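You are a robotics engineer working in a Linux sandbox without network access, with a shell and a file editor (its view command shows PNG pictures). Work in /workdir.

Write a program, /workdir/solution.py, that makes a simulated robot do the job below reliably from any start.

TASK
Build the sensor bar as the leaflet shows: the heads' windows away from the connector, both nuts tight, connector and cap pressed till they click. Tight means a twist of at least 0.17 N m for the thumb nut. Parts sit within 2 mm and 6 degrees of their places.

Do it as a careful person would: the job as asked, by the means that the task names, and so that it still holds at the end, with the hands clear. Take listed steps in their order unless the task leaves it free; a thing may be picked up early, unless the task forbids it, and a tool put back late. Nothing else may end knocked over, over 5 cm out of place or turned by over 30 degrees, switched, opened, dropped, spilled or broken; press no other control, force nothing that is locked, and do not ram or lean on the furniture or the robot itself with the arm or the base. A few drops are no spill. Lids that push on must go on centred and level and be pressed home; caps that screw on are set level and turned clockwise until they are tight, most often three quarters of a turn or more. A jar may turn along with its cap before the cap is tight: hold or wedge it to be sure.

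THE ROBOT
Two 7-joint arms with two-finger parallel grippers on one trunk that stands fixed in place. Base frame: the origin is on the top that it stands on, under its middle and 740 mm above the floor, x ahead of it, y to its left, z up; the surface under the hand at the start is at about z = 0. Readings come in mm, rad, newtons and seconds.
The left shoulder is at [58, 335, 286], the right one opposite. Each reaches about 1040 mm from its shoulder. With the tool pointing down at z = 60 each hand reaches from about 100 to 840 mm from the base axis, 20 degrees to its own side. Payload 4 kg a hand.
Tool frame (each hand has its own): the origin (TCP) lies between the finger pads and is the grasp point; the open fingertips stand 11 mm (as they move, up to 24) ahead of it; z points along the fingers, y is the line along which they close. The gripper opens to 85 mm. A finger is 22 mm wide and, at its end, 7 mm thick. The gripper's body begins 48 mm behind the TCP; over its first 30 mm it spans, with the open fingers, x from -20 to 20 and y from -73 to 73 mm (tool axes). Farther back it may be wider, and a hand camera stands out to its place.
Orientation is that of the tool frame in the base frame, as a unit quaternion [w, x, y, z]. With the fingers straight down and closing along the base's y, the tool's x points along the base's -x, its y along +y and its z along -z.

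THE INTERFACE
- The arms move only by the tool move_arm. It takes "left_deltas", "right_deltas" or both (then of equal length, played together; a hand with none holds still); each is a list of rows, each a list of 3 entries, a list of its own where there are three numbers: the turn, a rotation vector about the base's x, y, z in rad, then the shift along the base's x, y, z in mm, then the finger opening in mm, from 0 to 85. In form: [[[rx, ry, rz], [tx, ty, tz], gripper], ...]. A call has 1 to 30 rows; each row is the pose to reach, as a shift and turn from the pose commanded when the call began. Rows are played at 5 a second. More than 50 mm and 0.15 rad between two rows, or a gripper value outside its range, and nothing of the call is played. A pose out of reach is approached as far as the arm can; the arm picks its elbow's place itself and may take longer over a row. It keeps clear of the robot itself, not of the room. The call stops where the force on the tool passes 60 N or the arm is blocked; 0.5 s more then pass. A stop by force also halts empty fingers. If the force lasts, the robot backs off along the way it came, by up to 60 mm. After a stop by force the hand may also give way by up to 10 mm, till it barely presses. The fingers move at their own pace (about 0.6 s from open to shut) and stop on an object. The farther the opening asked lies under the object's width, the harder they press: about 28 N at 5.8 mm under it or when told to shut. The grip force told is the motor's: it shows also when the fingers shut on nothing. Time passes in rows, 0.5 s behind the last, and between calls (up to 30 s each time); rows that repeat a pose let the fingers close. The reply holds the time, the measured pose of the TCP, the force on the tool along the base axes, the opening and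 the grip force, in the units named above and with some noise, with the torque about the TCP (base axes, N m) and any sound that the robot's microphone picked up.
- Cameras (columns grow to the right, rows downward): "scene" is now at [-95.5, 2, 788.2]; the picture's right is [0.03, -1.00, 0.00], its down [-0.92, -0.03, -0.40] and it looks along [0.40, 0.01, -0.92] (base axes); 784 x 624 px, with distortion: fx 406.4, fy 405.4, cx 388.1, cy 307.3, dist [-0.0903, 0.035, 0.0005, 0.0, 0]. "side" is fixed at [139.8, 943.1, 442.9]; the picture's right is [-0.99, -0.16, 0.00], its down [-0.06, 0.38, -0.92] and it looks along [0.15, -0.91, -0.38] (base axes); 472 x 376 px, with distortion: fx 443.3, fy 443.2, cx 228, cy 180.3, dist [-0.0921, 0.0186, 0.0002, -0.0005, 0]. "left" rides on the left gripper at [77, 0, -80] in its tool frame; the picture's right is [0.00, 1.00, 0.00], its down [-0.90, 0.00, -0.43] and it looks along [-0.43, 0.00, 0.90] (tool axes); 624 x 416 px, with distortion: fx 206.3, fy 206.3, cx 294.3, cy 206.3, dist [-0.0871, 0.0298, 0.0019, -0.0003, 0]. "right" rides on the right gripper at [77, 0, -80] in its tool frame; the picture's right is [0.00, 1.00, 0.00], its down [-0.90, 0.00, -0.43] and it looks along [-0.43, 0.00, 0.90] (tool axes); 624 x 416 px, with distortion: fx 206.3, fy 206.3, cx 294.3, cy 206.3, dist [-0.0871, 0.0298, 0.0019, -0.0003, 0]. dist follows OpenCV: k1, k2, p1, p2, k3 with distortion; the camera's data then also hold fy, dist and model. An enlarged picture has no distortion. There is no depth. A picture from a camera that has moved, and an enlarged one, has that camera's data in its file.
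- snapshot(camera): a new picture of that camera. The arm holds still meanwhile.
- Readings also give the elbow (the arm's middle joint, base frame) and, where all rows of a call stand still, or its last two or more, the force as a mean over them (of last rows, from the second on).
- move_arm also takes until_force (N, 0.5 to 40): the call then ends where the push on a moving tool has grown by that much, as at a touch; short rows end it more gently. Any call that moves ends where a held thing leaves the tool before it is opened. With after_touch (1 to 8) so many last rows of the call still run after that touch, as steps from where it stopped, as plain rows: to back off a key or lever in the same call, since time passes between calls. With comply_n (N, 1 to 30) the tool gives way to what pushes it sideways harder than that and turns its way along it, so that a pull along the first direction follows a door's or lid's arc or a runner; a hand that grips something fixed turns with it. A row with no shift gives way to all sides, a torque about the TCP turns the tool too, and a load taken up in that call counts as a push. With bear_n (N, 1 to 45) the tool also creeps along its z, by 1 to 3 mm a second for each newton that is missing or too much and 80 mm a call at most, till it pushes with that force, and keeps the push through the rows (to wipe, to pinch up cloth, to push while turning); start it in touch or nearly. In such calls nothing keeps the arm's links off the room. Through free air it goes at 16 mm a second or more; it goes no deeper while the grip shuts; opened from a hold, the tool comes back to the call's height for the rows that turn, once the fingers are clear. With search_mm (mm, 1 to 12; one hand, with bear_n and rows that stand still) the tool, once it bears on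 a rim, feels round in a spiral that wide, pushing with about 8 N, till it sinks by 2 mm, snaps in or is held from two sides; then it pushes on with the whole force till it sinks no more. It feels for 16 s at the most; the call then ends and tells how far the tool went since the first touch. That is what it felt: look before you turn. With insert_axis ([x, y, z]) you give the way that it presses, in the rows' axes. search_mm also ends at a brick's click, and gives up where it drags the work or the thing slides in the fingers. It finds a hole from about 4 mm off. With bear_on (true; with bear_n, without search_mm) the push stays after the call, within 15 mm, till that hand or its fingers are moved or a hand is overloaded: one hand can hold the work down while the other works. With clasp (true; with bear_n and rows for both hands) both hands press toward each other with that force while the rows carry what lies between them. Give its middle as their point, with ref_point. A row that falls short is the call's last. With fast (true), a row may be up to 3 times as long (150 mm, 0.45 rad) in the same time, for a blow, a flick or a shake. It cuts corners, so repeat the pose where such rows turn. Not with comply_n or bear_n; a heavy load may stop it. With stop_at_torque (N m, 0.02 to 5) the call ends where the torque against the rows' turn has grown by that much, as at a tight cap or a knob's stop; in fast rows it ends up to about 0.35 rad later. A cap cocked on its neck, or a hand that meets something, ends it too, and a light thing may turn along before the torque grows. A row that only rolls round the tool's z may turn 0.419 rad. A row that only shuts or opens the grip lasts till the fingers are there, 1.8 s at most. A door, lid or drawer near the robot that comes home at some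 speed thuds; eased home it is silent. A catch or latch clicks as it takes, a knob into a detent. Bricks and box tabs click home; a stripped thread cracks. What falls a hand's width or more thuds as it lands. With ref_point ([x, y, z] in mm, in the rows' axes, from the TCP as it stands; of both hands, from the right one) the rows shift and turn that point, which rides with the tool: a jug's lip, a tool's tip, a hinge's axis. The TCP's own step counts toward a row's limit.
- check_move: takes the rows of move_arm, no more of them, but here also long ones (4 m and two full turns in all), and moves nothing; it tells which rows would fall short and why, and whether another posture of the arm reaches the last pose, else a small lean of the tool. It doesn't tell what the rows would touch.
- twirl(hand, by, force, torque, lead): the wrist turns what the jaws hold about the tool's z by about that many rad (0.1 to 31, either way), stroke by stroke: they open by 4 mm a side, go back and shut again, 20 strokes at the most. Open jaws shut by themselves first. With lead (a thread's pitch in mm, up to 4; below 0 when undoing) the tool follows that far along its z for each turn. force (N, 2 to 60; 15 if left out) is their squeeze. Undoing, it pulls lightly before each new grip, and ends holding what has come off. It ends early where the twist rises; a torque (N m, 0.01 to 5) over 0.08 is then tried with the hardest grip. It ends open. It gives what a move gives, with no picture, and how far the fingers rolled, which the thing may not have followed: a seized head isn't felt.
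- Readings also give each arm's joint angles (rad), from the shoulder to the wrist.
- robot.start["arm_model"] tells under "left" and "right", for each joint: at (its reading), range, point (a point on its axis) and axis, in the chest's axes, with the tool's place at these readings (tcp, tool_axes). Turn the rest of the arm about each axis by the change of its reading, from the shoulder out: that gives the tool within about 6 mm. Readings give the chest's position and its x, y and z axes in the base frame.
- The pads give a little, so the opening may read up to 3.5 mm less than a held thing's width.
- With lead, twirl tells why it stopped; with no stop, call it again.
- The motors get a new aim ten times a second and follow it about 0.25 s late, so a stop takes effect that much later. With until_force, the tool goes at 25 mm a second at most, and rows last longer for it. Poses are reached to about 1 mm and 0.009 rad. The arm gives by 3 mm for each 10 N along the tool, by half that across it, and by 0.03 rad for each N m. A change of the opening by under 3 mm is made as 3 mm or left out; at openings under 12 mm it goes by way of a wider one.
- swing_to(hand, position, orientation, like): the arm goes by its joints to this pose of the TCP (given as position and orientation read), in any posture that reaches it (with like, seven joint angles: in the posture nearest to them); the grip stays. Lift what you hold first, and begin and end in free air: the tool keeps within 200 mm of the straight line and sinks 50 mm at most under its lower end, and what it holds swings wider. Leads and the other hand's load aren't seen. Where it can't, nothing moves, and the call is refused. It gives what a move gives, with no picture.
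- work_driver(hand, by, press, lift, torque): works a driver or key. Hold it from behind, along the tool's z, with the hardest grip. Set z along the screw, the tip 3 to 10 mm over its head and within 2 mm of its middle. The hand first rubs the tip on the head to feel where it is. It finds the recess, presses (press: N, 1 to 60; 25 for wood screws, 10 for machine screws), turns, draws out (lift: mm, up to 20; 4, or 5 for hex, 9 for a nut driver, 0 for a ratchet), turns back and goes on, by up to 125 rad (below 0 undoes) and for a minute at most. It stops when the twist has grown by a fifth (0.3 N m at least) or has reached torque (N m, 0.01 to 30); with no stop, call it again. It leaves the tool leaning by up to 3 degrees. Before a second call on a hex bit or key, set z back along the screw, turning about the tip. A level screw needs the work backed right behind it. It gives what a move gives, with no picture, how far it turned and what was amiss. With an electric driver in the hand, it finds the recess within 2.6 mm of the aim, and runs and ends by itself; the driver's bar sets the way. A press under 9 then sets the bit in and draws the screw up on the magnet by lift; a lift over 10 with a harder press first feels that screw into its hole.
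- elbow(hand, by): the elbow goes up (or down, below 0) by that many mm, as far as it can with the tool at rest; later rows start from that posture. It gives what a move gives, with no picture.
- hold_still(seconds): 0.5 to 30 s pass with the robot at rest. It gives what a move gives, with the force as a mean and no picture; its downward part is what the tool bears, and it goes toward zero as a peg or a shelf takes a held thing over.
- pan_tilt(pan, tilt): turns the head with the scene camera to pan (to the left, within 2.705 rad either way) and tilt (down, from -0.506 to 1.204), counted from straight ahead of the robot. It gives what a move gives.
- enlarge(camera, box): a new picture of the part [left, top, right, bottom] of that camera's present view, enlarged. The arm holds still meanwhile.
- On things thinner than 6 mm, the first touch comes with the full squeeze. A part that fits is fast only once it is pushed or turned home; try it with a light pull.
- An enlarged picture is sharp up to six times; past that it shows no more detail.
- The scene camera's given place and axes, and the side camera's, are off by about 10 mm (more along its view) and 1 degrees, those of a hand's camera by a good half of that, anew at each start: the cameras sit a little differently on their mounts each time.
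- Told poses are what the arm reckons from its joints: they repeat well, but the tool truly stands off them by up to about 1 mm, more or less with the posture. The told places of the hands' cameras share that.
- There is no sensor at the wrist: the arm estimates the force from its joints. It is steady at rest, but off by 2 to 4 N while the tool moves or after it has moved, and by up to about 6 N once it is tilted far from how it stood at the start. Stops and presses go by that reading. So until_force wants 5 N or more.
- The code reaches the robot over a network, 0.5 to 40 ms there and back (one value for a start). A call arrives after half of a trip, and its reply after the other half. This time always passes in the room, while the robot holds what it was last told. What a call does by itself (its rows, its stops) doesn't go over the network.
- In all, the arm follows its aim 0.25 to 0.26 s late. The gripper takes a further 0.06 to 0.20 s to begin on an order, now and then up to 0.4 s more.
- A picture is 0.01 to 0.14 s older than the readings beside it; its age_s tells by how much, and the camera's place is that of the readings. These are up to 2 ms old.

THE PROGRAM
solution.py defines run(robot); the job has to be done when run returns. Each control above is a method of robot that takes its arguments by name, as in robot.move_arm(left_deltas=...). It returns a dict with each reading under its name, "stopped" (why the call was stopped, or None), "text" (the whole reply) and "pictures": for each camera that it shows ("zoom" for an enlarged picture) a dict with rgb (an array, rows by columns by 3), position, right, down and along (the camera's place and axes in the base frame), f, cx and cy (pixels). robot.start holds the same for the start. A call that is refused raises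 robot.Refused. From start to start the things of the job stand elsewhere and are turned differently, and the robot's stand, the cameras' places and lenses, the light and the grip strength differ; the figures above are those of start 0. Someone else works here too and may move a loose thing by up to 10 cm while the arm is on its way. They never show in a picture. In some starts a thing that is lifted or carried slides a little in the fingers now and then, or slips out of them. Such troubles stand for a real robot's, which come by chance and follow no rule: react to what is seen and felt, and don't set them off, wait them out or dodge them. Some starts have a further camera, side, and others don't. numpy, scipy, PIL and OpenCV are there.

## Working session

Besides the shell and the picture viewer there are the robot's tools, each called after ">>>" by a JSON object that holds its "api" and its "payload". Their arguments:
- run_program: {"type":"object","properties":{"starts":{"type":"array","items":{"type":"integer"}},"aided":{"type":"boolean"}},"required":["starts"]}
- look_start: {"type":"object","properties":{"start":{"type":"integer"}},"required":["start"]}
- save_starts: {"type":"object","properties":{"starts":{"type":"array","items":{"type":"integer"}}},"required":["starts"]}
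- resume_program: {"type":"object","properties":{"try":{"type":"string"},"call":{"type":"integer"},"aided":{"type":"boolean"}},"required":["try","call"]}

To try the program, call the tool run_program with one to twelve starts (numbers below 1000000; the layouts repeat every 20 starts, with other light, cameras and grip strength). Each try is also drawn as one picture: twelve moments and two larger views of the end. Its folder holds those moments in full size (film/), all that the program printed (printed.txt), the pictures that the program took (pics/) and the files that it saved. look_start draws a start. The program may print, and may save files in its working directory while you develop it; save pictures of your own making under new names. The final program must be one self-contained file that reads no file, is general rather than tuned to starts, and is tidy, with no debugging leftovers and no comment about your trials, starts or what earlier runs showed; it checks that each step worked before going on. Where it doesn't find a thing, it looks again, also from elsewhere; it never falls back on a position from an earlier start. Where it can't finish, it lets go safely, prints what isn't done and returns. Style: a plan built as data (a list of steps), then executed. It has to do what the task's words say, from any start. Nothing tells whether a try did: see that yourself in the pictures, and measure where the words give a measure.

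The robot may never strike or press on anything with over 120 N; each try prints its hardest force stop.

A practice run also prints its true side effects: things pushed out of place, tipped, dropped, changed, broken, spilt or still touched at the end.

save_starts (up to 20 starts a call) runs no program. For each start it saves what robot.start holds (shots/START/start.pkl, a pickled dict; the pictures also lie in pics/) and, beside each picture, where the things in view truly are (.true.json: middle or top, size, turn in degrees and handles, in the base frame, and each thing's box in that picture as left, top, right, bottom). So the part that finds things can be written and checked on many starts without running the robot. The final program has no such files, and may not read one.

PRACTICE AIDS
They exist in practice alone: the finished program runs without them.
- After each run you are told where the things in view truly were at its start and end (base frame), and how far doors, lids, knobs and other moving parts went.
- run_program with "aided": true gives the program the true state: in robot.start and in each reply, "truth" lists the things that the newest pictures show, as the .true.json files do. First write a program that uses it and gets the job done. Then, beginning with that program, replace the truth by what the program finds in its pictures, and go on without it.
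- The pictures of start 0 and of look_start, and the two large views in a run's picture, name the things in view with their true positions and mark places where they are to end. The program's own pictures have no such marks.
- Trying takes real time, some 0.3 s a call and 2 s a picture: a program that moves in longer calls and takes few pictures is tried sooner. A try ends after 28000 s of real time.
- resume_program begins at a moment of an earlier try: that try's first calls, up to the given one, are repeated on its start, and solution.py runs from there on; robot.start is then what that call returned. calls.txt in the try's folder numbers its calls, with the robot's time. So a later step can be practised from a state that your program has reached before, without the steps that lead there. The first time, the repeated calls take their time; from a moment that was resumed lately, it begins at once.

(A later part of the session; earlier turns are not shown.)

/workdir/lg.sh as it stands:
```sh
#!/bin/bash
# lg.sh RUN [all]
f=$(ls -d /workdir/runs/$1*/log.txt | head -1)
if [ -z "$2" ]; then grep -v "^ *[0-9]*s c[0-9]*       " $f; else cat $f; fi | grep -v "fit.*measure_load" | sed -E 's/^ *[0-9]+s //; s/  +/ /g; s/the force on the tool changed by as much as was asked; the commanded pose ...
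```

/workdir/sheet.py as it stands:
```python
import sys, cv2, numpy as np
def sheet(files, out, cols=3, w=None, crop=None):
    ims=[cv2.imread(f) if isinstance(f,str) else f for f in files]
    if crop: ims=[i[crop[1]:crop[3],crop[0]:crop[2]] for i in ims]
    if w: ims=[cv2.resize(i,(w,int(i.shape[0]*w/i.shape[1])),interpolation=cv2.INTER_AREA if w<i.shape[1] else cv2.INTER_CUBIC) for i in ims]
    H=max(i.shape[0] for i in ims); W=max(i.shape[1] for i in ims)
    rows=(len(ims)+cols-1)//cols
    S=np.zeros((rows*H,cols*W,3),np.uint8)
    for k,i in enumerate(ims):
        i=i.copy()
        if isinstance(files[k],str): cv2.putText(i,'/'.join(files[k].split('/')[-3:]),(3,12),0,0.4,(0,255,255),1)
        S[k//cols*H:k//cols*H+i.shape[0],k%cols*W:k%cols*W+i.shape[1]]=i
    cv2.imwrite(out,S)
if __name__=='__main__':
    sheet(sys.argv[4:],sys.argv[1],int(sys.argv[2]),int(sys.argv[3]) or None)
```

View /workdir/runs/035_start337/film.png

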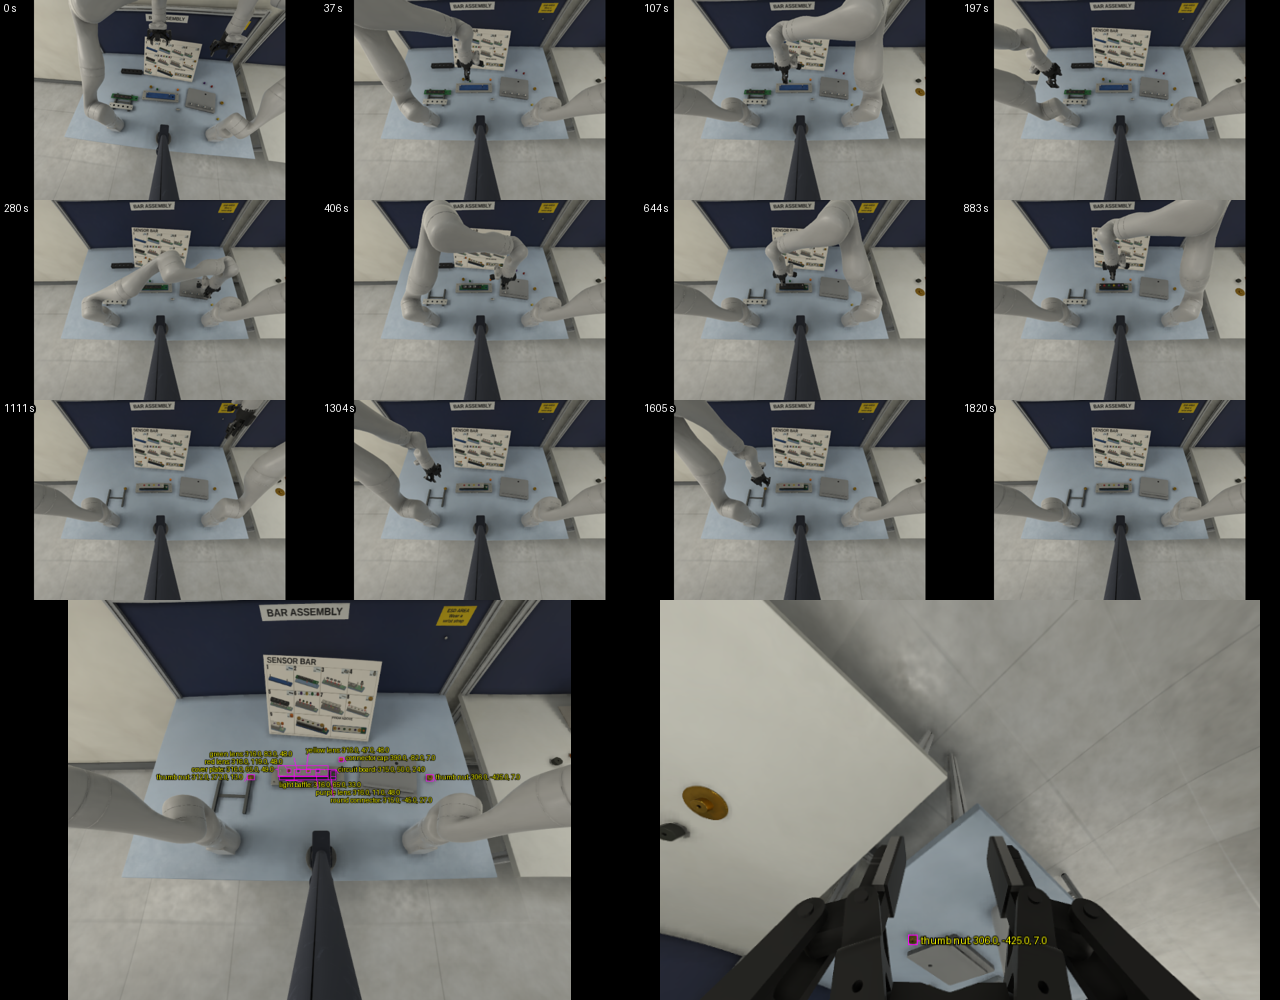

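```bash
cd /workdir && R=runs/035_start337; python3 sheet.py v/a.png 3 480 $R/fit_235* $R/fit_247* $R/fit_254* $R/fit_261* $R/fit_273* $R/fit_309* $R/fit_301* $R/fit_314* $R/fit_268*; W=170 ./lg.sh 035_start337 all | awk '/^c54[7-9]|^c55[0-7]/' | grep -v fit
```

```text
c548 move_arm left {'until_force': 8} [431.2 206.5 51.8] F [-3.8 2.2 0.8] op 34.3 t 964.4 
c549 move_arm left {'until_force': 8} [431.3 206.3 30. ] F [-3.7 1.8 -1.7] op 34.3 t 966.3 
c550 move_arm left [431.2 206.3 29.8] F [-3.7 1.9 -1.8] op 23.9 t 967.4 
c550 take nut left [431.44 206.82 30.06] yaw 18.6 tilt 180.0 w 24.0 op 34.0 cost -9.0
c551 move_arm left [430.9 206.3 45.1] F [-1.7 2.5 -6.1] op 23.9 t 968.6 
c552 move_arm left [431.2 206.3 63.6] F [-2.1 0.6 -4.2] op 23.9 t 969.8 
c553 swing_to left [381.4 170.7 105.8] F [-3.5 1.4 -1.1] op 0.0 t 972.5 stopped (left hand): the held thing left the tool; the commanded pose is now the measured one 
c553 !! line_up the nut has slipped out of the fingers
c553 !! put_in the nut has slipped out of the fingers
c553 TROUBLE nut the nut has slipped out of the fingers
c553 == saved t553
c553 RECOVER True
c554 move_arm left [381.4 170.8 105.8] F [-3.5 1.3 -1.1] op 8.1 t 973.9 
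c555 move_arm left {'until_force': 15} [381.2 170.7 130.2] F [-2.8 2.5 -3.7] op 8.1 t 975.5 
c555 STEP 12 nut
c556 swing_to left [381. 244.5 179.8] F [-2.8 0.3 -2.1] op 8.1 t 977.9 
c557 search nut [314.74 267.17 23.6 ] yaw 178.6 tilt 90.0
```

View /workdir/v/a.png

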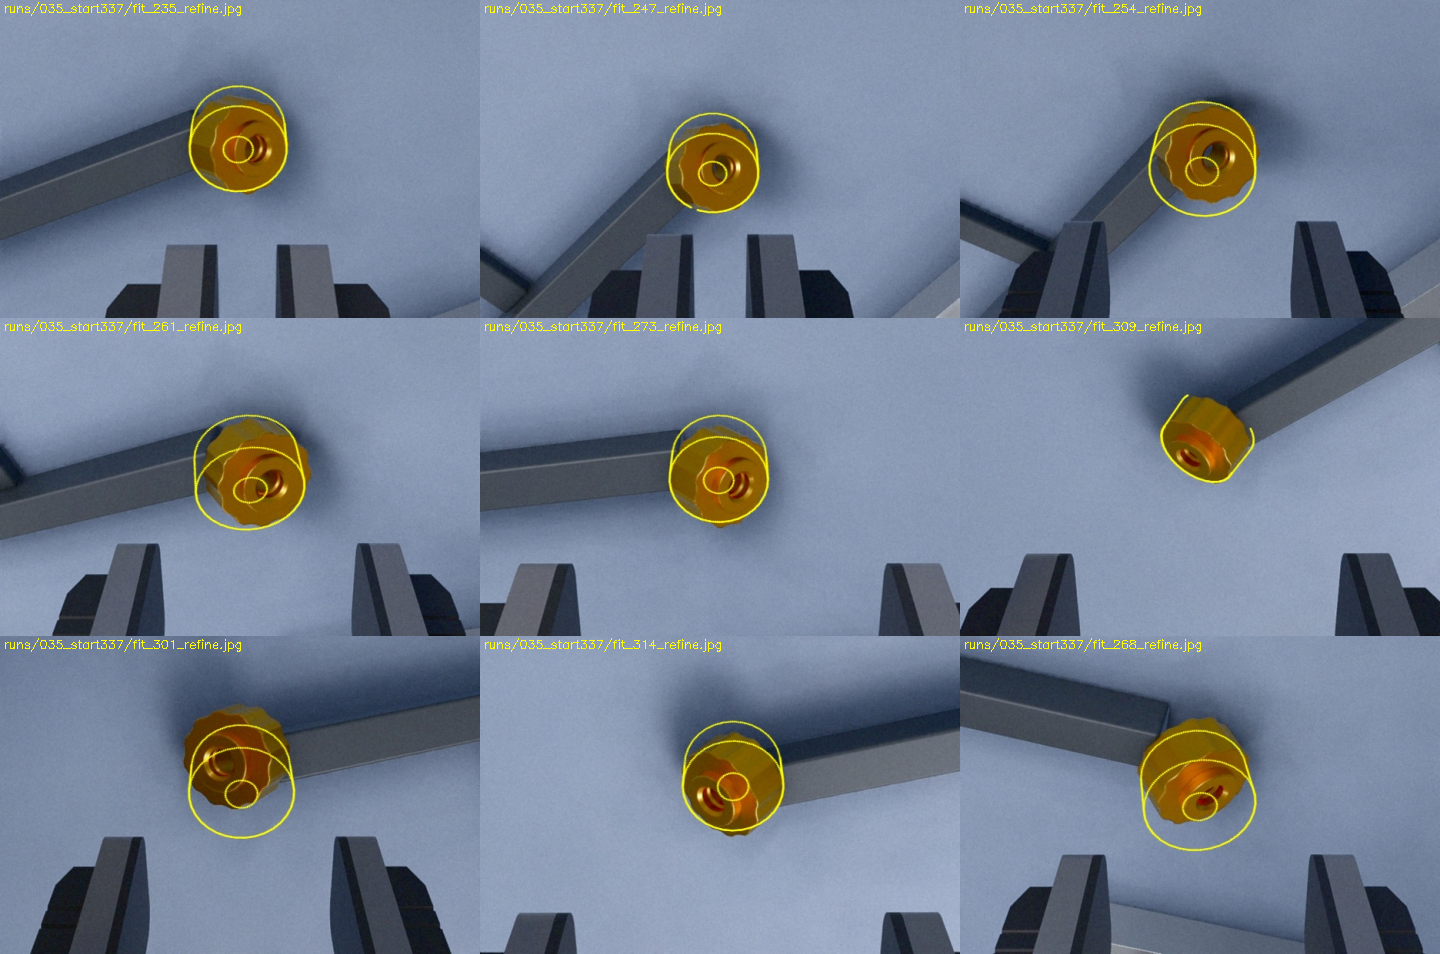

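```bash
cd /workdir && ls && wc -l src/*.py && cat src/a_head.py src/b_shapes.py
```

```text
E5.pkl
__pycache__
ba.py
ba2.py
build.sh
core.py
data.py
dbg.py
dev.py
drv.py
dump.py
ed.py
fake.py
fakeall.sh
geo.py
harness.py
kin.py
lg.sh
m1.py
m2.py
pics
runs
sheet.py
shots
snap
solution.py
src
src_old1
src_old2
src_old3
src_old4
start0
stats.py
t1.py
t10.py
t11.py
t12.py
t13.py
t14.py
t15.py
t16.py
t17.py
t18.py
t19.py
t2.py
t20.py
t21.py
t22.py
t23.py
t24.py
t25.py
t26.py
t27.py
t28.py
t29.py
t3.py
t30.py
t31.py
t32.py
t33.py
t34.py
t35.py
t4.py
t5.py
t6.py
t7.py
t8.py
t9.py
tsurvey.py
tune.py
v
  102 src/a_head.py
  147 src/b_shapes.py
  219 src/c_vision.py
  143 src/d_kinds.py
  270 src/e_arm.py
  106 src/f_room.py
  354 src/g_bench.py
  405 src/h_hands.py
   83 src/i_plan.py
 1829 total
"""Builds the sensor bar with two arms.

Parts are found by matching their shapes to the pictures, taken with a grasp
that is planned against what stands around, measured in the fingers, and set in
under force control. Lengths are in mm, angles in rad, poses are 4 x 4 frames.
"""
import collections
import contextlib
import copy
import functools
import itertools
import operator
import re
from dataclasses import dataclass, field, replace

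import cv2
import numpy as np
from numpy.linalg import inv, norm
from scipy.ndimage import gaussian_filter1d, maximum_filter
from scipy.optimize import least_squares
from scipy.spatial import ConvexHull
from scipy.spatial.transform import Rotation

DEG = np.pi / 180


class Trouble(Exception):
    """A move or a check has failed; the step may be tried again."""


class NoWay(Trouble):
    """An arm can't get there; it has touched nothing."""


def persist(action, choices):
    """Tries an action with each of these choices till it works."""
    for choice in choices[:-1]:
        with contextlib.suppress(Trouble):
            return action(choice)
    return action(choices[-1])


# ---------------------------------------------------------------- frames

def frame(place=(0, 0, 0), axes=None):
    pose = np.eye(4)
    pose[:3, 3] = place
    if axes is not None:
        pose[:3, :3] = axes
    return pose


def shift(x=0, y=0, z=0):
    return frame((x, y, z))


def rotation(vector):
    return cv2.Rodrigues(np.array(vector, float))[0]


def rotvec(axes):
    return Rotation.from_matrix(axes[:3, :3]).as_rotvec()


def turn(x=0, y=0, z=0):
    return frame(axes=rotation((x, y, z)))


def carry(pose, points):
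    return np.asarray(points, float) @ pose[:3, :3].T + pose[:3, 3]


def nudge(pose, step):
    """The pose shifted by step[:3] and turned about its origin by step[3:]."""
    return frame(pose[:3, 3] + step[:3], rotation(step[3:]) @ pose[:3, :3])


def between(start, end):
    """The step that nudges start into end."""
    return np.r_[end[:3, 3] - start[:3, 3], rotvec(end[:3, :3] @ start[:3, :3].T)]


def apart(one, other):
    return norm(one[:3, 3] - other[:3, 3])


def angle_between(one, other):
    return norm(between(one, other)[3:])


def heading(pose, axis=0):
    return np.arctan2(pose[1, axis], pose[0, axis])


def flattened(pose):
    """The pose with its place and heading, level on the bench."""
    return shift(*pose[:2, 3]) @ turn(z=heading(pose))


def unit(vectors):
    return vectors / (norm(vectors, axis=-1, keepdims=True) + 1e-9)


# ---------------------------------------------------------------- shapes

def tint(red, green, blue):
    """The way in colour space from grey to this colour; it counts twice as much as light."""
    colour = np.array([red, green, blue], float)
    return 2 * unit(colour - colour.mean())


ANY = np.zeros(3)
LIGHT = unit(np.ones(3))
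DARK = -LIGHT
BLUE, GREEN, RED = tint(50, 80, 130), tint(50, 96, 55), tint(126, 50, 50)
YELLOW, PURPLE = tint(144, 128, 55), tint(88, 55, 112)
ORANGE, BRASS = tint(183, 103, 42), tint(137, 107, 41)
MAT = np.array([135, 150, 175])     # the bench's colour, by which pictures are balanced


def circle(radius, z, x=0, y=0, corners=32):
    angles = np.arange(corners) * 2 * np.pi / corners
    return np.c_[x + radius * np.cos(angles), y + radius * np.sin(angles), np.full(corners, z)]


def oblong(length, width, z, x=0, y=0, corner=0.01):
    a, b, c = length / 2, width / 2, corner
    half = np.array([[a, c - b], [a, b - c], [a - c, b], [c - a, b]])
    return np.c_[np.r_[half, -half] + (x, y), np.full(8, z)]


class Solid:
    """A convex body. Its outline differs from what lies behind by `shade`."""

    def __init__(self, points, shade=None, planes=None):
        self.points, self.shade, self.planes = np.asarray(points, float), shade, planes
        if planes is None:
            self.planes = np.unique(ConvexHull(self.points).equations.round(5), axis=0)

    def moved(self, pose):
        return Solid(carry(pose, self.points), self.shade, self.planes @ inv(pose))

    @property
    def broad(self):
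        """Whether things may lie on it."""
        return np.ptp(self.points[:, :2], axis=0).max() > 60

    def hides(self, eye, points, grown):
        """Which of the points lie behind this body, seen from the eye."""
        height = self.planes[:, :3] @ eye + self.planes[:, 3] - grown
        slope = self.planes[:, :3] @ (points - eye).T + 1e-12
        cross = -height[:, None] / slope
        enters = np.where(slope < 0, cross, 0).max(0)
        leaves = np.where(slope > 0, cross, 1).min(0)
        return enters < leaves

    def distance(self, points):
        """How far outside the points are, at least."""
        return (self.planes[:, :3] @ points.T + self.planes[:, 3:]).max(0)


def slab(length, width, low, high, shade=None, x=0, y=0, corner=0.01):
    return Solid(np.r_[oblong(length, width, low, x, y, corner),
                       oblong(length, width, high, x, y, corner)], shade)


def lathed(rings, shade=None, x=0, y=0):
    return Solid(np.concatenate([circle(radius, z, x, y) for z, radius in rings]), shade)


def box_creases(length, width, low, high):
    corners = np.array(list(itertools.product((-1, 1), repeat=3)))
    half, middle = np.array([length, width, high - low]) / 2, (0, 0, (low + high) / 2)
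    return [(np.array([a, b]) * half + middle, np.diag(a)[a == b])
            for a, b in itertools.combinations(corners, 2) if (a == b).sum() == 2]


@dataclass
class Shape:
    """Convex bodies with the lines that show on them."""
    solids: list
    marks: list = field(default_factory=list)       # closed lines, with their inside's shade
    creases: list = field(default_factory=list)     # fine lines, with the normals of their faces

    def moved(self, pose):
        return Shape([solid.moved(pose) for solid in self.solids],
                     [(carry(pose, line), shade) for line, shade in self.marks],
                     [(carry(pose, line), normals @ pose[:3, :3].T) for line, normals in self.creases])

    def __add__(self, other):
        return Shape(self.solids + other.solids, self.marks + other.marks, self.creases + other.creases)

    def points(self):
        return np.concatenate([solid.points for solid in self.solids])

    def girth(self):
        """About the length of its outline."""
        return 3 * np.ptp(self.points, axis=0).max()


# The bar's frame: x along it toward the connector, from midway between the studs.
STUDS, SEATS, POCKETS, SOCKET = (-82, 82), (-54, -18, 18, 54), (-50, -14, 22, 58), 110
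BASE_TOP, STUD_TOP, PITCH = 19, 60, 1

JIG = Shape(
    [slab(280, 80, 0, 15, x=15, corner=3),
     Solid(np.r_[oblong(224.6, 46.4, 15, 15), oblong(222, 44, BASE_TOP, 15, corner=3)], unit(BLUE / 2 + DARK))]
    + [lathed([(BASE_TOP, 3), (STUD_TOP - 2, 3), (STUD_TOP, 2)], x=x) for x in STUDS],
    [(circle(1.95, 18, 15 + x, y), DARK) for x in (-128, 128) for y in (-28, 28)]
    + [(circle(6.3, BASE_TOP, SOCKET), DARK), (oblong(280, 80, 15, 15, corner=3), ANY)])
TRAY = Shape([slab(220, 170, 0, 12.4, -BLUE, corner=6), slab(190, 8, 12.4, 19, y=-58)],
             [(circle(6.5, 12.4, 30, 58), DARK)])
RACK = Shape([slab(148, 88, -12, 0)])       # what board and cover each lie on
LEAFLET = Shape([slab(420, 297, -2, 0, LIGHT, y=148.5).moved(shift(z=6) @ turn(x=60 * DEG)),
                 Solid([(x, y, z) for x in (-209, 209) for y, z in ((3, 0), (150, 258), (193, 0))])])
BOARD = Shape(
    [slab(214, 40, 0, 2, GREEN, x=15, corner=3), slab(143.6, 26, 2, 10.3, -GREEN, corner=1)],
    [(circle(3.3, 2, x), -GREEN) for x in STUDS] + [(circle(6.25, 2, SOCKET), -GREEN)]
    + [(oblong(23.4, 15.4, 10.3, x), DARK) for x in POCKETS])
BAFFLE = Shape(
    [slab(184, 40, 0, 24, DARK, corner=3)],
    [(circle(3.5, 24, x), DARK) for x in STUDS] + [(circle(9, 24, x), ANY) for x in SEATS])
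COVER = Shape(
    [slab(184, 40, 0, 8, ANY, corner=3)],
    [(circle(3.5, 8, x), DARK) for x in STUDS] + [(circle(7.25, 8, x), ANY) for x in SEATS])
HEAD = Shape(
    [Solid(np.concatenate([oblong(19.9, 11.9, z) for z in (0, 10)]
                          + [oblong(21, 13, z, corner=0.55) for z in (0.55, 9.45)]), ANY)],
    [(oblong(8.85, 8.25, 10.1, -4), DARK), (oblong(6.25, 5.8, 10.1, -4), unit(BLUE / 2 + LIGHT)),
     (oblong(7.5, 6.3, 10.1, 5.55, -2.45), ANY)],
    box_creases(20.5, 12.5, 0.25, 9.8))
CONNECTOR = Shape(
    [lathed([(0, 5), (1, 6), (8.5, 6)], -BLUE), lathed([(8.5, 9.5), (13.6, 9.5)], -BLUE),
     lathed([(13.6, 5.8), (27, 5.8), (28, 5)], -BLUE)],
    [(circle(4.5, 28), DARK)],
    [(circle(radius, z), np.zeros((0, 3))) for z, radius in ((0, 5), (8.5, 9.5), (13.6, 9.5))])
NUT = Shape(
    [lathed([(2.8, 11.6), (14, 11.6)], BRASS), lathed([(0, 7), (2.8, 7)])],
    [(circle(3.55, 14), DARK)],
    [(circle(11.6, 14), np.zeros((0, 3)))])
CAP = Shape([lathed([(0, 8.5), (13, 8.5), (14, 7.6)], ORANGE)], [(circle(6.3, 0)[::-1], DARK)])


def lens_shape(shade):
    return Shape([lathed([(0, 8.1), (8.5, 8.1)], shade),
                  lathed([(8.5, 6.6), (15.1, 6.6), (16, 5.7)], shade)])
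```

```bash
cd /workdir && cat src/c_vision.py src/d_kinds.py
```

```text
# ---------------------------------------------------------------- vision

class View:
    """An undistorted picture with its camera's pose, and bodies that block the sight."""

    def __init__(self, picture, mount_error, gains=1):
        axes = np.stack([picture[name] for name in ("right", "down", "along")], 1)
        self.told = frame(picture["position"], Rotation.from_matrix(axes).as_matrix())
        self.pose = self.told @ mount_error
        self.f, self.middle = picture["f"], np.array([picture["cx"], picture["cy"]])
        self.plain = np.float32(picture["rgb"] * gains)
        grey = self.plain.mean(2, keepdims=True)
        self.rgb = grey + (self.plain - grey) * 170 / (grey + 20)       # as colourful in shadow as in light
        self.blinds = []

    def behind(self, solids):
        """This view with more bodies in the way."""
        view = copy.copy(self)
        view.blinds = self.blinds + list(solids)
        return view

    def project(self, points):
        local = (points - self.pose[:3, 3]) @ self.pose[:3, :3]
        return self.middle + self.f * local[..., :2] / np.maximum(local[..., 2:], 1)

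    def shows(self, points, border=3):
        pixels = self.project(points)
        size = np.array(self.rgb.shape[1::-1])
        seen = ((pixels > border) & (pixels < size - 1 - border)).all(-1)
        for solid in self.blinds:
            if seen.any() and self.overlaps(solid, pixels[seen]):
                seen[seen] = ~solid.hides(self.pose[:3, 3], points[seen], 1.0)
        return seen

    def overlaps(self, solid, pixels):
        outline = self.project(solid.points)
        return ((outline.min(0) < pixels.max(0) + 10) & (outline.max(0) > pixels.min(0) - 10)).all()

    def scale(self, points):
        """Pixels per mm at these points."""
        return self.f / np.maximum((points - self.pose[:3, 3]) @ self.pose[:3, 2], 1)

    def sample(self, pixels, blur=0):
        image = cv2.GaussianBlur(self.rgb, (0, 0), blur) if blur > 0.4 else self.rgb
        return cv2.remap(image, pixels.astype(np.float32), None, cv2.INTER_LINEAR,
                         borderMode=cv2.BORDER_REPLICATE)

    def flat(self, plane, half, grain):
        """The picture laid on a plane: its colours, and where they are valid."""
        a, b = np.meshgrid(*(np.arange(-int(h / grain), int(h / grain) + 1) * grain for h in half))
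        points = carry(plane, np.stack([a, b, 0 * a], -1))
        coarse = points[1::3, 1::3]
        valid = np.uint8(self.shows(coarse.reshape(-1, 3), 5)).reshape(coarse.shape[:2])
        valid = cv2.resize(valid, a.shape[::-1], interpolation=cv2.INTER_NEAREST)
        return self.sample(self.project(points), 0.4 * grain * self.scale(plane[:3, 3])), valid


def edges(shape, pose, eye, spacing, fine=False):
    """Points on the lines that an eye sees of a shape, their tangents and shades.

    Seen from the eye, a line has its inside to the left of its tangent.
    """
    eye = carry(inv(pose), eye)
    lines = shape.marks + [(line, ANY) for line, normals in shape.creases
                           if fine and (normals @ unit(eye - line[0]) > 0.1).all()]
    for solid in shape.solids:
        if solid.shade is not None:
            rays = solid.points - eye
            back = -unit(rays.mean(0))
            across = unit(np.cross(back, np.eye(3)[np.argmin(abs(back))]))
            flat = rays @ np.c_[across, np.cross(back, across)] / -(rays @ back)[:, None]
            lines.append((solid.points[ConvexHull(flat).vertices], solid.shade))
    found = []
    for line, shade in lines:
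        sides = np.diff(line if len(line) == 2 else np.r_[line, line[:1]], axis=0)
        ends = np.cumsum(norm(sides, axis=1))
        count = max(2 * min(len(sides), 4), int(ends[-1] / spacing))
        along = (np.arange(count) + 0.5) * ends[-1] / count
        side = np.searchsorted(ends, along)
        tangents = unit(sides[side])
        points = line[side] + sides[side] - tangents * (ends[side] - along)[:, None]
        found.append(np.c_[points, tangents, np.tile(shade, (count, 1))])
    found = np.concatenate(found)
    for solid in shape.solids:
        alike = solid.shade is not None and solid.shade.any() and (found[:, 6:] == solid.shade).all(1)
        ends = found[:, :3] + (found[:, :3] - eye) * np.reshape(alike, (-1, 1))
        found = found[~solid.hides(eye, ends, -0.15)]
    return carry(pose, found[:, :3]), found[:, 3:6] @ pose[:3, :3].T, found[:, 6:]


def support(agreement, length, shape):
    """What edges of this length say for a shape: like their agreement, but more edges say more."""
    return 0.3 + (agreement - 0.3) * length / shape.girth


def measure(shape, pose, view, reach):
    """Looks for a shape's edges within `reach` of where the pose puts them.

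    Gives the edge points, how a shift of each moves its edge, the edges' offsets
    (mm), how clear they are (0 to 1), and the length of edge that each stands for.
    """
    spacing = np.clip(8 / view.scale(pose[:3, 3]), shape.girth / 700, shape.girth / 220)
    points, tangents, shades = edges(shape, pose, view.pose[:3, 3], spacing, view.scale(pose[:3, 3]) > 1.7)
    seen = view.shows(points)
    points, tangents, shades = points[seen], tangents[seen], shades[seen]
    if len(points) == 0:
        return points, points, *np.zeros((3, 0))
    pixels, scale = view.project(points), view.scale(points)
    strokes = (view.project(points + 0.1 * tangents) - pixels) / 0.1
    along, length = unit(strokes), spacing * norm(strokes, axis=1) / scale
    outward = np.c_[-along[:, 1], along[:, 0]]
    pitch = np.maximum(reach * scale, 3) / 12
    steps = np.arange(-16, 17)
    comb = pixels[:, None] + outward[:, None] * (pitch[:, None] * steps)[..., None]
    profile = np.mean([view.sample(comb + along[:, None] * side) for side in (-1.5, 0, 1.5)], 0)
    width = max(1.0, 0.9 / np.median(pitch))
    fall = -2.5 * width * gaussian_filter1d(profile, width, axis=1, order=1, mode="nearest")
    contrast = np.where(shades.any(1)[:, None], (fall * shades[:, None]).sum(2), norm(fall, axis=2))
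    left, mid, right = contrast[:, :-2], contrast[:, 1:-1], contrast[:, 2:]
    merit = np.where((mid >= left) & (mid > right), mid, 0) * np.exp(-(steps[1:-1] / 11) ** 2)
    best = np.arange(len(points)), merit.argmax(1)
    left, mid, right = left[best], mid[best], right[best]
    place = steps[1:-1][best[1]] + 0.5 * (right - left) / np.maximum(2 * mid - left - right, 1e-6)
    clear = np.where(merit[best] > 0, mid ** 2 / (mid ** 2 + 12 ** 2), 0)
    slant = ((pixels - view.middle) * outward).sum(1) / view.f
    pull = np.c_[outward, -slant] @ view.pose[:3, :3].T
    return points, pull, np.where(clear > 0, place * pitch / scale, 0), clear, length


@dataclass
class Fit:
    pose: np.ndarray
    score: float            # the share of the visible edges that the pictures bear out
    support: float          # the measure for comparing poses


SCORE, SUPPORT = operator.attrgetter("score"), operator.attrgetter("support")


def fit(shape, guess, views, slack, reach=3.0, axes=np.eye(3)):
    """The pose near `guess` that lays a shape's edges on those in the pictures.

    slack: how unsure the guess is, in three shifts and three turns about `axes`.
    """
    basis = np.kron(np.eye(2), axes) * np.asarray(slack, float)
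    state = np.zeros(6)
    grain = min(1 / view.scale(guess[:3, 3]) for view in views)
    least = max(0.4, 2 * grain)
    for span in np.geomspace(max(reach, least), least, 6):
        pose = nudge(guess, basis @ state)
        points, pull, offset, clear, length = map(np.concatenate, zip(
            *(measure(shape, pose, view, span) for view in views)))
        if len(points) < 12:
            return Fit(guess, 0.0, 0.0)
        slope = np.c_[pull, np.cross(points - pose[:3, 3], pull)] @ basis
        trust = 30 * len(views) / max(len(points), 100) / max(0.06, 0.3 * grain) ** 2
        step = np.zeros(6)
        for _ in range(5):
            miss = offset - slope @ step
            weight = trust * clear / (1 + (miss / (0.35 * span)) ** 2) ** 2
            step = np.linalg.solve(slope.T * weight @ slope + np.eye(6),
                                   slope.T * weight @ offset - state)
        state += step
    score = np.average(clear * (abs(offset - slope @ step) < max(0.35, grain)), weights=length)
    return Fit(nudge(guess, basis @ state), score, support(score, length.sum() / len(views) ** 0.5, shape))


def match(shape, poses, view, plane, half, grain, keep=1):
    """Slides a shape, in each of these poses, over a plane by up to `half` either way.

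    Gives the best places as (support, pose).
    """
    eye = carry(inv(plane), view.pose[:3, 3])
    spacing = max(shape.girth / 60, grain)

    def cast(points):
        rays = carry(inv(plane), points) - eye
        return (eye - rays * eye[2] / rays[:, 2:])[:, :2] / grain

    stencils = []
    for pose in poses:
        points, tangents, shades = edges(shape, pose, view.pose[:3, 3], spacing, grain < 1)
        along = (cast(points + 0.1 * tangents) - cast(points)) @ (1, 1j)
        inward = np.round(np.angle(along * 1j) / (15 * DEG)).astype(int) % 24
        stencils.append((np.round(cast(points)).astype(int), inward, shades))
    rim = max(abs(places).max() for places, _, _ in stencils) + 1
    steps = (np.array(half) / grain).astype(int)
    image, valid = view.flat(plane, (steps + rim + 0.5) * grain, grain)
    image = cv2.GaussianBlur(image, (0, 0), 0.8)
    rise = (cv2.Sobel(image, -1, 1, 0) + 1j * cv2.Sobel(image, -1, 0, 1)) * valid[..., None] / 3

    @functools.cache
    def slopes(shade):
        if any(shade):
            slope = rise @ np.float32(shade)
            return slope / np.sqrt(abs(slope) ** 2 + 10 ** 2)
        return (rise ** 2).sum(2) / ((abs(rise) ** 2).sum(2) + 10 ** 2)

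    @functools.cache
    def response(shade, inward):
        angle = inward * 15 * DEG * (1 if any(shade) else 2)
        return np.float32((slopes(shade) * np.exp(-1j * angle)).real)

    wide, high = 2 * steps + 1
    scores = np.zeros((len(poses), high, wide), np.float32)
    for score, (places, inward, shades) in zip(scores, stencils):
        for (a, b), way, shade in zip((places + rim).tolist(), inward.tolist(), shades.tolist()):
            score += response(tuple(shade), way)[b:b + high, a:a + wide]
        score[:] = support(score / len(places), len(places) * spacing, shape)
    best = scores.max(0)
    rows, columns = np.nonzero(best == maximum_filter(best, size=int(10 / grain) | 1))
    found = []
    for index in np.argsort(-best[rows, columns])[:keep]:
        b, a = rows[index], columns[index]
        slide = plane[:3, :2] @ ((a, b) - steps) * grain
        found.append((float(best[b, a]), frame(slide) @ poses[scores[:, b, a].argmax()]))
    return found



# ---------------------------------------------------------------- kinds of things

UPRIGHT, UPSIDE_DOWN = np.eye(4), turn(x=np.pi)
ON_SIDE, ON_END = turn(x=np.pi / 2), turn(y=np.pi / 2)
ROUND = [(UPRIGHT, 0), (ON_SIDE, 180), (inv(ON_SIDE), 180), (UPSIDE_DOWN, 0)]
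BOXY = [(rest, 360) for rest in (UPRIGHT, UPSIDE_DOWN, ON_SIDE, inv(ON_SIDE), ON_END, inv(ON_END))]
LEANING = [(turn(x=roll * DEG) @ turn(y=pitch * DEG), 360) for roll, pitch in
           ((0, 5), (0, -5), (0, 11), (0, -11), (0, 18), (0, -18), (22, 0), (-22, 0))]
LYING = (3, 3, 0.25, 0.003, 0.003, 0.1)     # how unsure the pose of a thing on a level is


@dataclass
class Kind:
    """What a thing looks like, how it may lie, and how it is taken."""
    shape: Shape
    rests: list             # ways to lie, each with the turn in degrees that repeats it
    level: float = 0        # the height that it is laid out at
    hold: tuple = None      # the fingertips' height on it, and its width there
    tipping: float = 0.6    # the fingertips' height on it when it has been stood up
    offsets: tuple = (0, 4, -4, 7, -7)      # how far off its middle the fingers may sit
    hue: float = None

    def __post_init__(self):
        self.size = np.ptp(self.shape.points, axis=0).max()
        self.middle = (self.shape.points.min(0) + self.shape.points.max(0)) / 2
        self.repeat = self.rests[0][1]
        self.long = bool(self.size > 100)

    def lying(self, rest):
        """A resting pose with the middle over the origin and the lowest point on it."""
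        x, y, _ = carry(rest, self.middle)
        return shift(-x, -y, -carry(rest, self.shape.points)[:, 2].min()) @ rest

    def poses(self, rest, grain):
        step = min(15, 4 * grain / self.size / DEG)
        return [turn(z=yaw * DEG) @ self.lying(rest[0]) for yaw in np.arange(0, max(rest[1], 1), step)]


def lens_kind(shade, hue):
    return Kind(lens_shape(shade), ROUND, hold=(9.1, 13), tipping=-3.3, hue=hue)


KINDS = {
    "baffle": Kind(BAFFLE, [(UPRIGHT, 180)] + LEANING[::2], hold=(4, 40), offsets=(0, 12, -12, 24, -24)),
    "board": Kind(BOARD, [(UPRIGHT, 360)] + LEANING, 12, hold=(2.6, 26), offsets=(0, 12, -12)),
    "cover": Kind(COVER, [(UPRIGHT, 180)] + LEANING[::2], 12, hold=(1, 40), offsets=(0, 12, -12)),
    "tray": Kind(TRAY, [(UPRIGHT, 360)]),
    "head": Kind(HEAD, BOXY, 19, hold=(4.5, 13), tipping=-1),
    "red lens": lens_kind(RED, 0),
    "green lens": lens_kind(GREEN, 143),
    "yellow lens": lens_kind(YELLOW, 53),
    "purple lens": lens_kind(PURPLE, 261),
    "nut": Kind(NUT, ROUND[:2], hold=(6, 24), offsets=(0,), hue=39),
    "cap": Kind(CAP, ROUND, hold=(2, 17), hue=25),
    "connector": Kind(CONNECTOR, ROUND + [(turn(x=105.4 * DEG), 360)], hold=(14.2, 12)),
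}


@dataclass(eq=False)
class Thing:
    """A loose thing, and where it was last seen."""
    name: str
    pose: np.ndarray

    @property
    def kind(self):
        return KINDS[self.name]

    @property
    def shape(self):
        return self.kind.shape.moved(self.pose)

    @property
    def middle(self):
        return carry(self.pose, self.kind.middle)

    @property
    def level(self):
        return self.shape.points[:, 2].min()

    @property
    def upright(self):
        return self.pose[2, 2] > 0.7


def has_hue(colours, hue):
    hsv = cv2.cvtColor(colours / 255, cv2.COLOR_RGB2HSV)
    return (hsv[..., 1] > 0.3) & (abs((hsv[..., 0] - hue + 180) % 360 - 180) < 8)


def coloured(kind, pose, view):
    """Whether the picture has the thing's own colour inside its outline."""
    points = edges(kind.shape, pose, view.pose[:3, 3], 2)[0]
    points = 0.7 * points + 0.3 * carry(pose, kind.middle)
    points = points[view.shows(points)]
    columns, rows = np.round(view.project(points)).astype(int).T
    return len(points) > 0 and has_hue(view.plain[None, rows, columns], kind.hue).mean() > 0.5


def spot(kind, view, place, half, level, rests, keep):
    """Rough poses of a kind of thing at this level, within `half` of a place, with scores."""
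    if kind.hue is not None and has_hue(view.plain[::2, ::2], kind.hue).sum() < 10:
        return []
    grain = 3.0 if kind.long else 1.5 if max(half) > 20 else 0.7
    floor = shift(place[0], place[1], level)
    plane = floor @ shift(z=kind.middle[2])
    found = []
    for rest in rests:
        poses = [floor @ pose for pose in kind.poses(rest, grain)]
        found += match(kind.shape, poses, view, plane, half, grain, keep)
    return [(score, pose) for score, pose in found
            if score > 0.3 and view.shows(carry(pose, [kind.middle]))[0]
            and (kind.hue is None or coloured(kind, pose, view))]


def refine(thing, views, reach=4):
    """The fit of a thing as it is thought to lie or, if that is clearly better, tilted or raised."""
    plain = fit(thing.kind.shape, thing.pose, views, LYING, reach)
    free = fit(thing.kind.shape, plain.pose, views, (4, 4, 4, 0.12, 0.12, 0.1), reach + 2 * thing.kind.long)
    lifted = np.array([replace(thing, pose=found.pose).shape.points[:, 2] for found in (plain, free)])
    lifted = lifted[1] - lifted[0]
    possible = -1.5 < replace(thing, pose=free.pose).level - thing.level < 5 and 2 < abs(lifted).max() < 15
    return free if possible and free.score > 0.45 and free.support > 1.15 * plain.support else plain


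def confirm(kind, rough, views, count=1):
    """The best few fits among rough poses, each for a thing of its own."""
    fits = []
    for score, pose in sorted(rough, key=lambda item: -item[0])[:40]:
        seeing = [view for view in views if view.shows(carry(pose, kind.shape.points)).mean() > 0.3]
        if seeing:
            found = fit(kind.shape, pose, seeing, (3, 3, 0.5, 0, 0, 0.1), 5 if kind.long else 2.5)
            found.pose[2, 3] = pose[2, 3]
            found.support = (score + found.support) / 2 + 0.03 * (pose[2, 2] > 0.7)
            fits.append(found)
    best = []
    for found in sorted(fits, key=SUPPORT, reverse=True):
        middle = carry(found.pose, kind.middle)
        if found.support > 0.42 and all(norm(middle - carry(other.pose, kind.middle)) > 12 for other in best):
            best.append(found)
    return best[:count]
```

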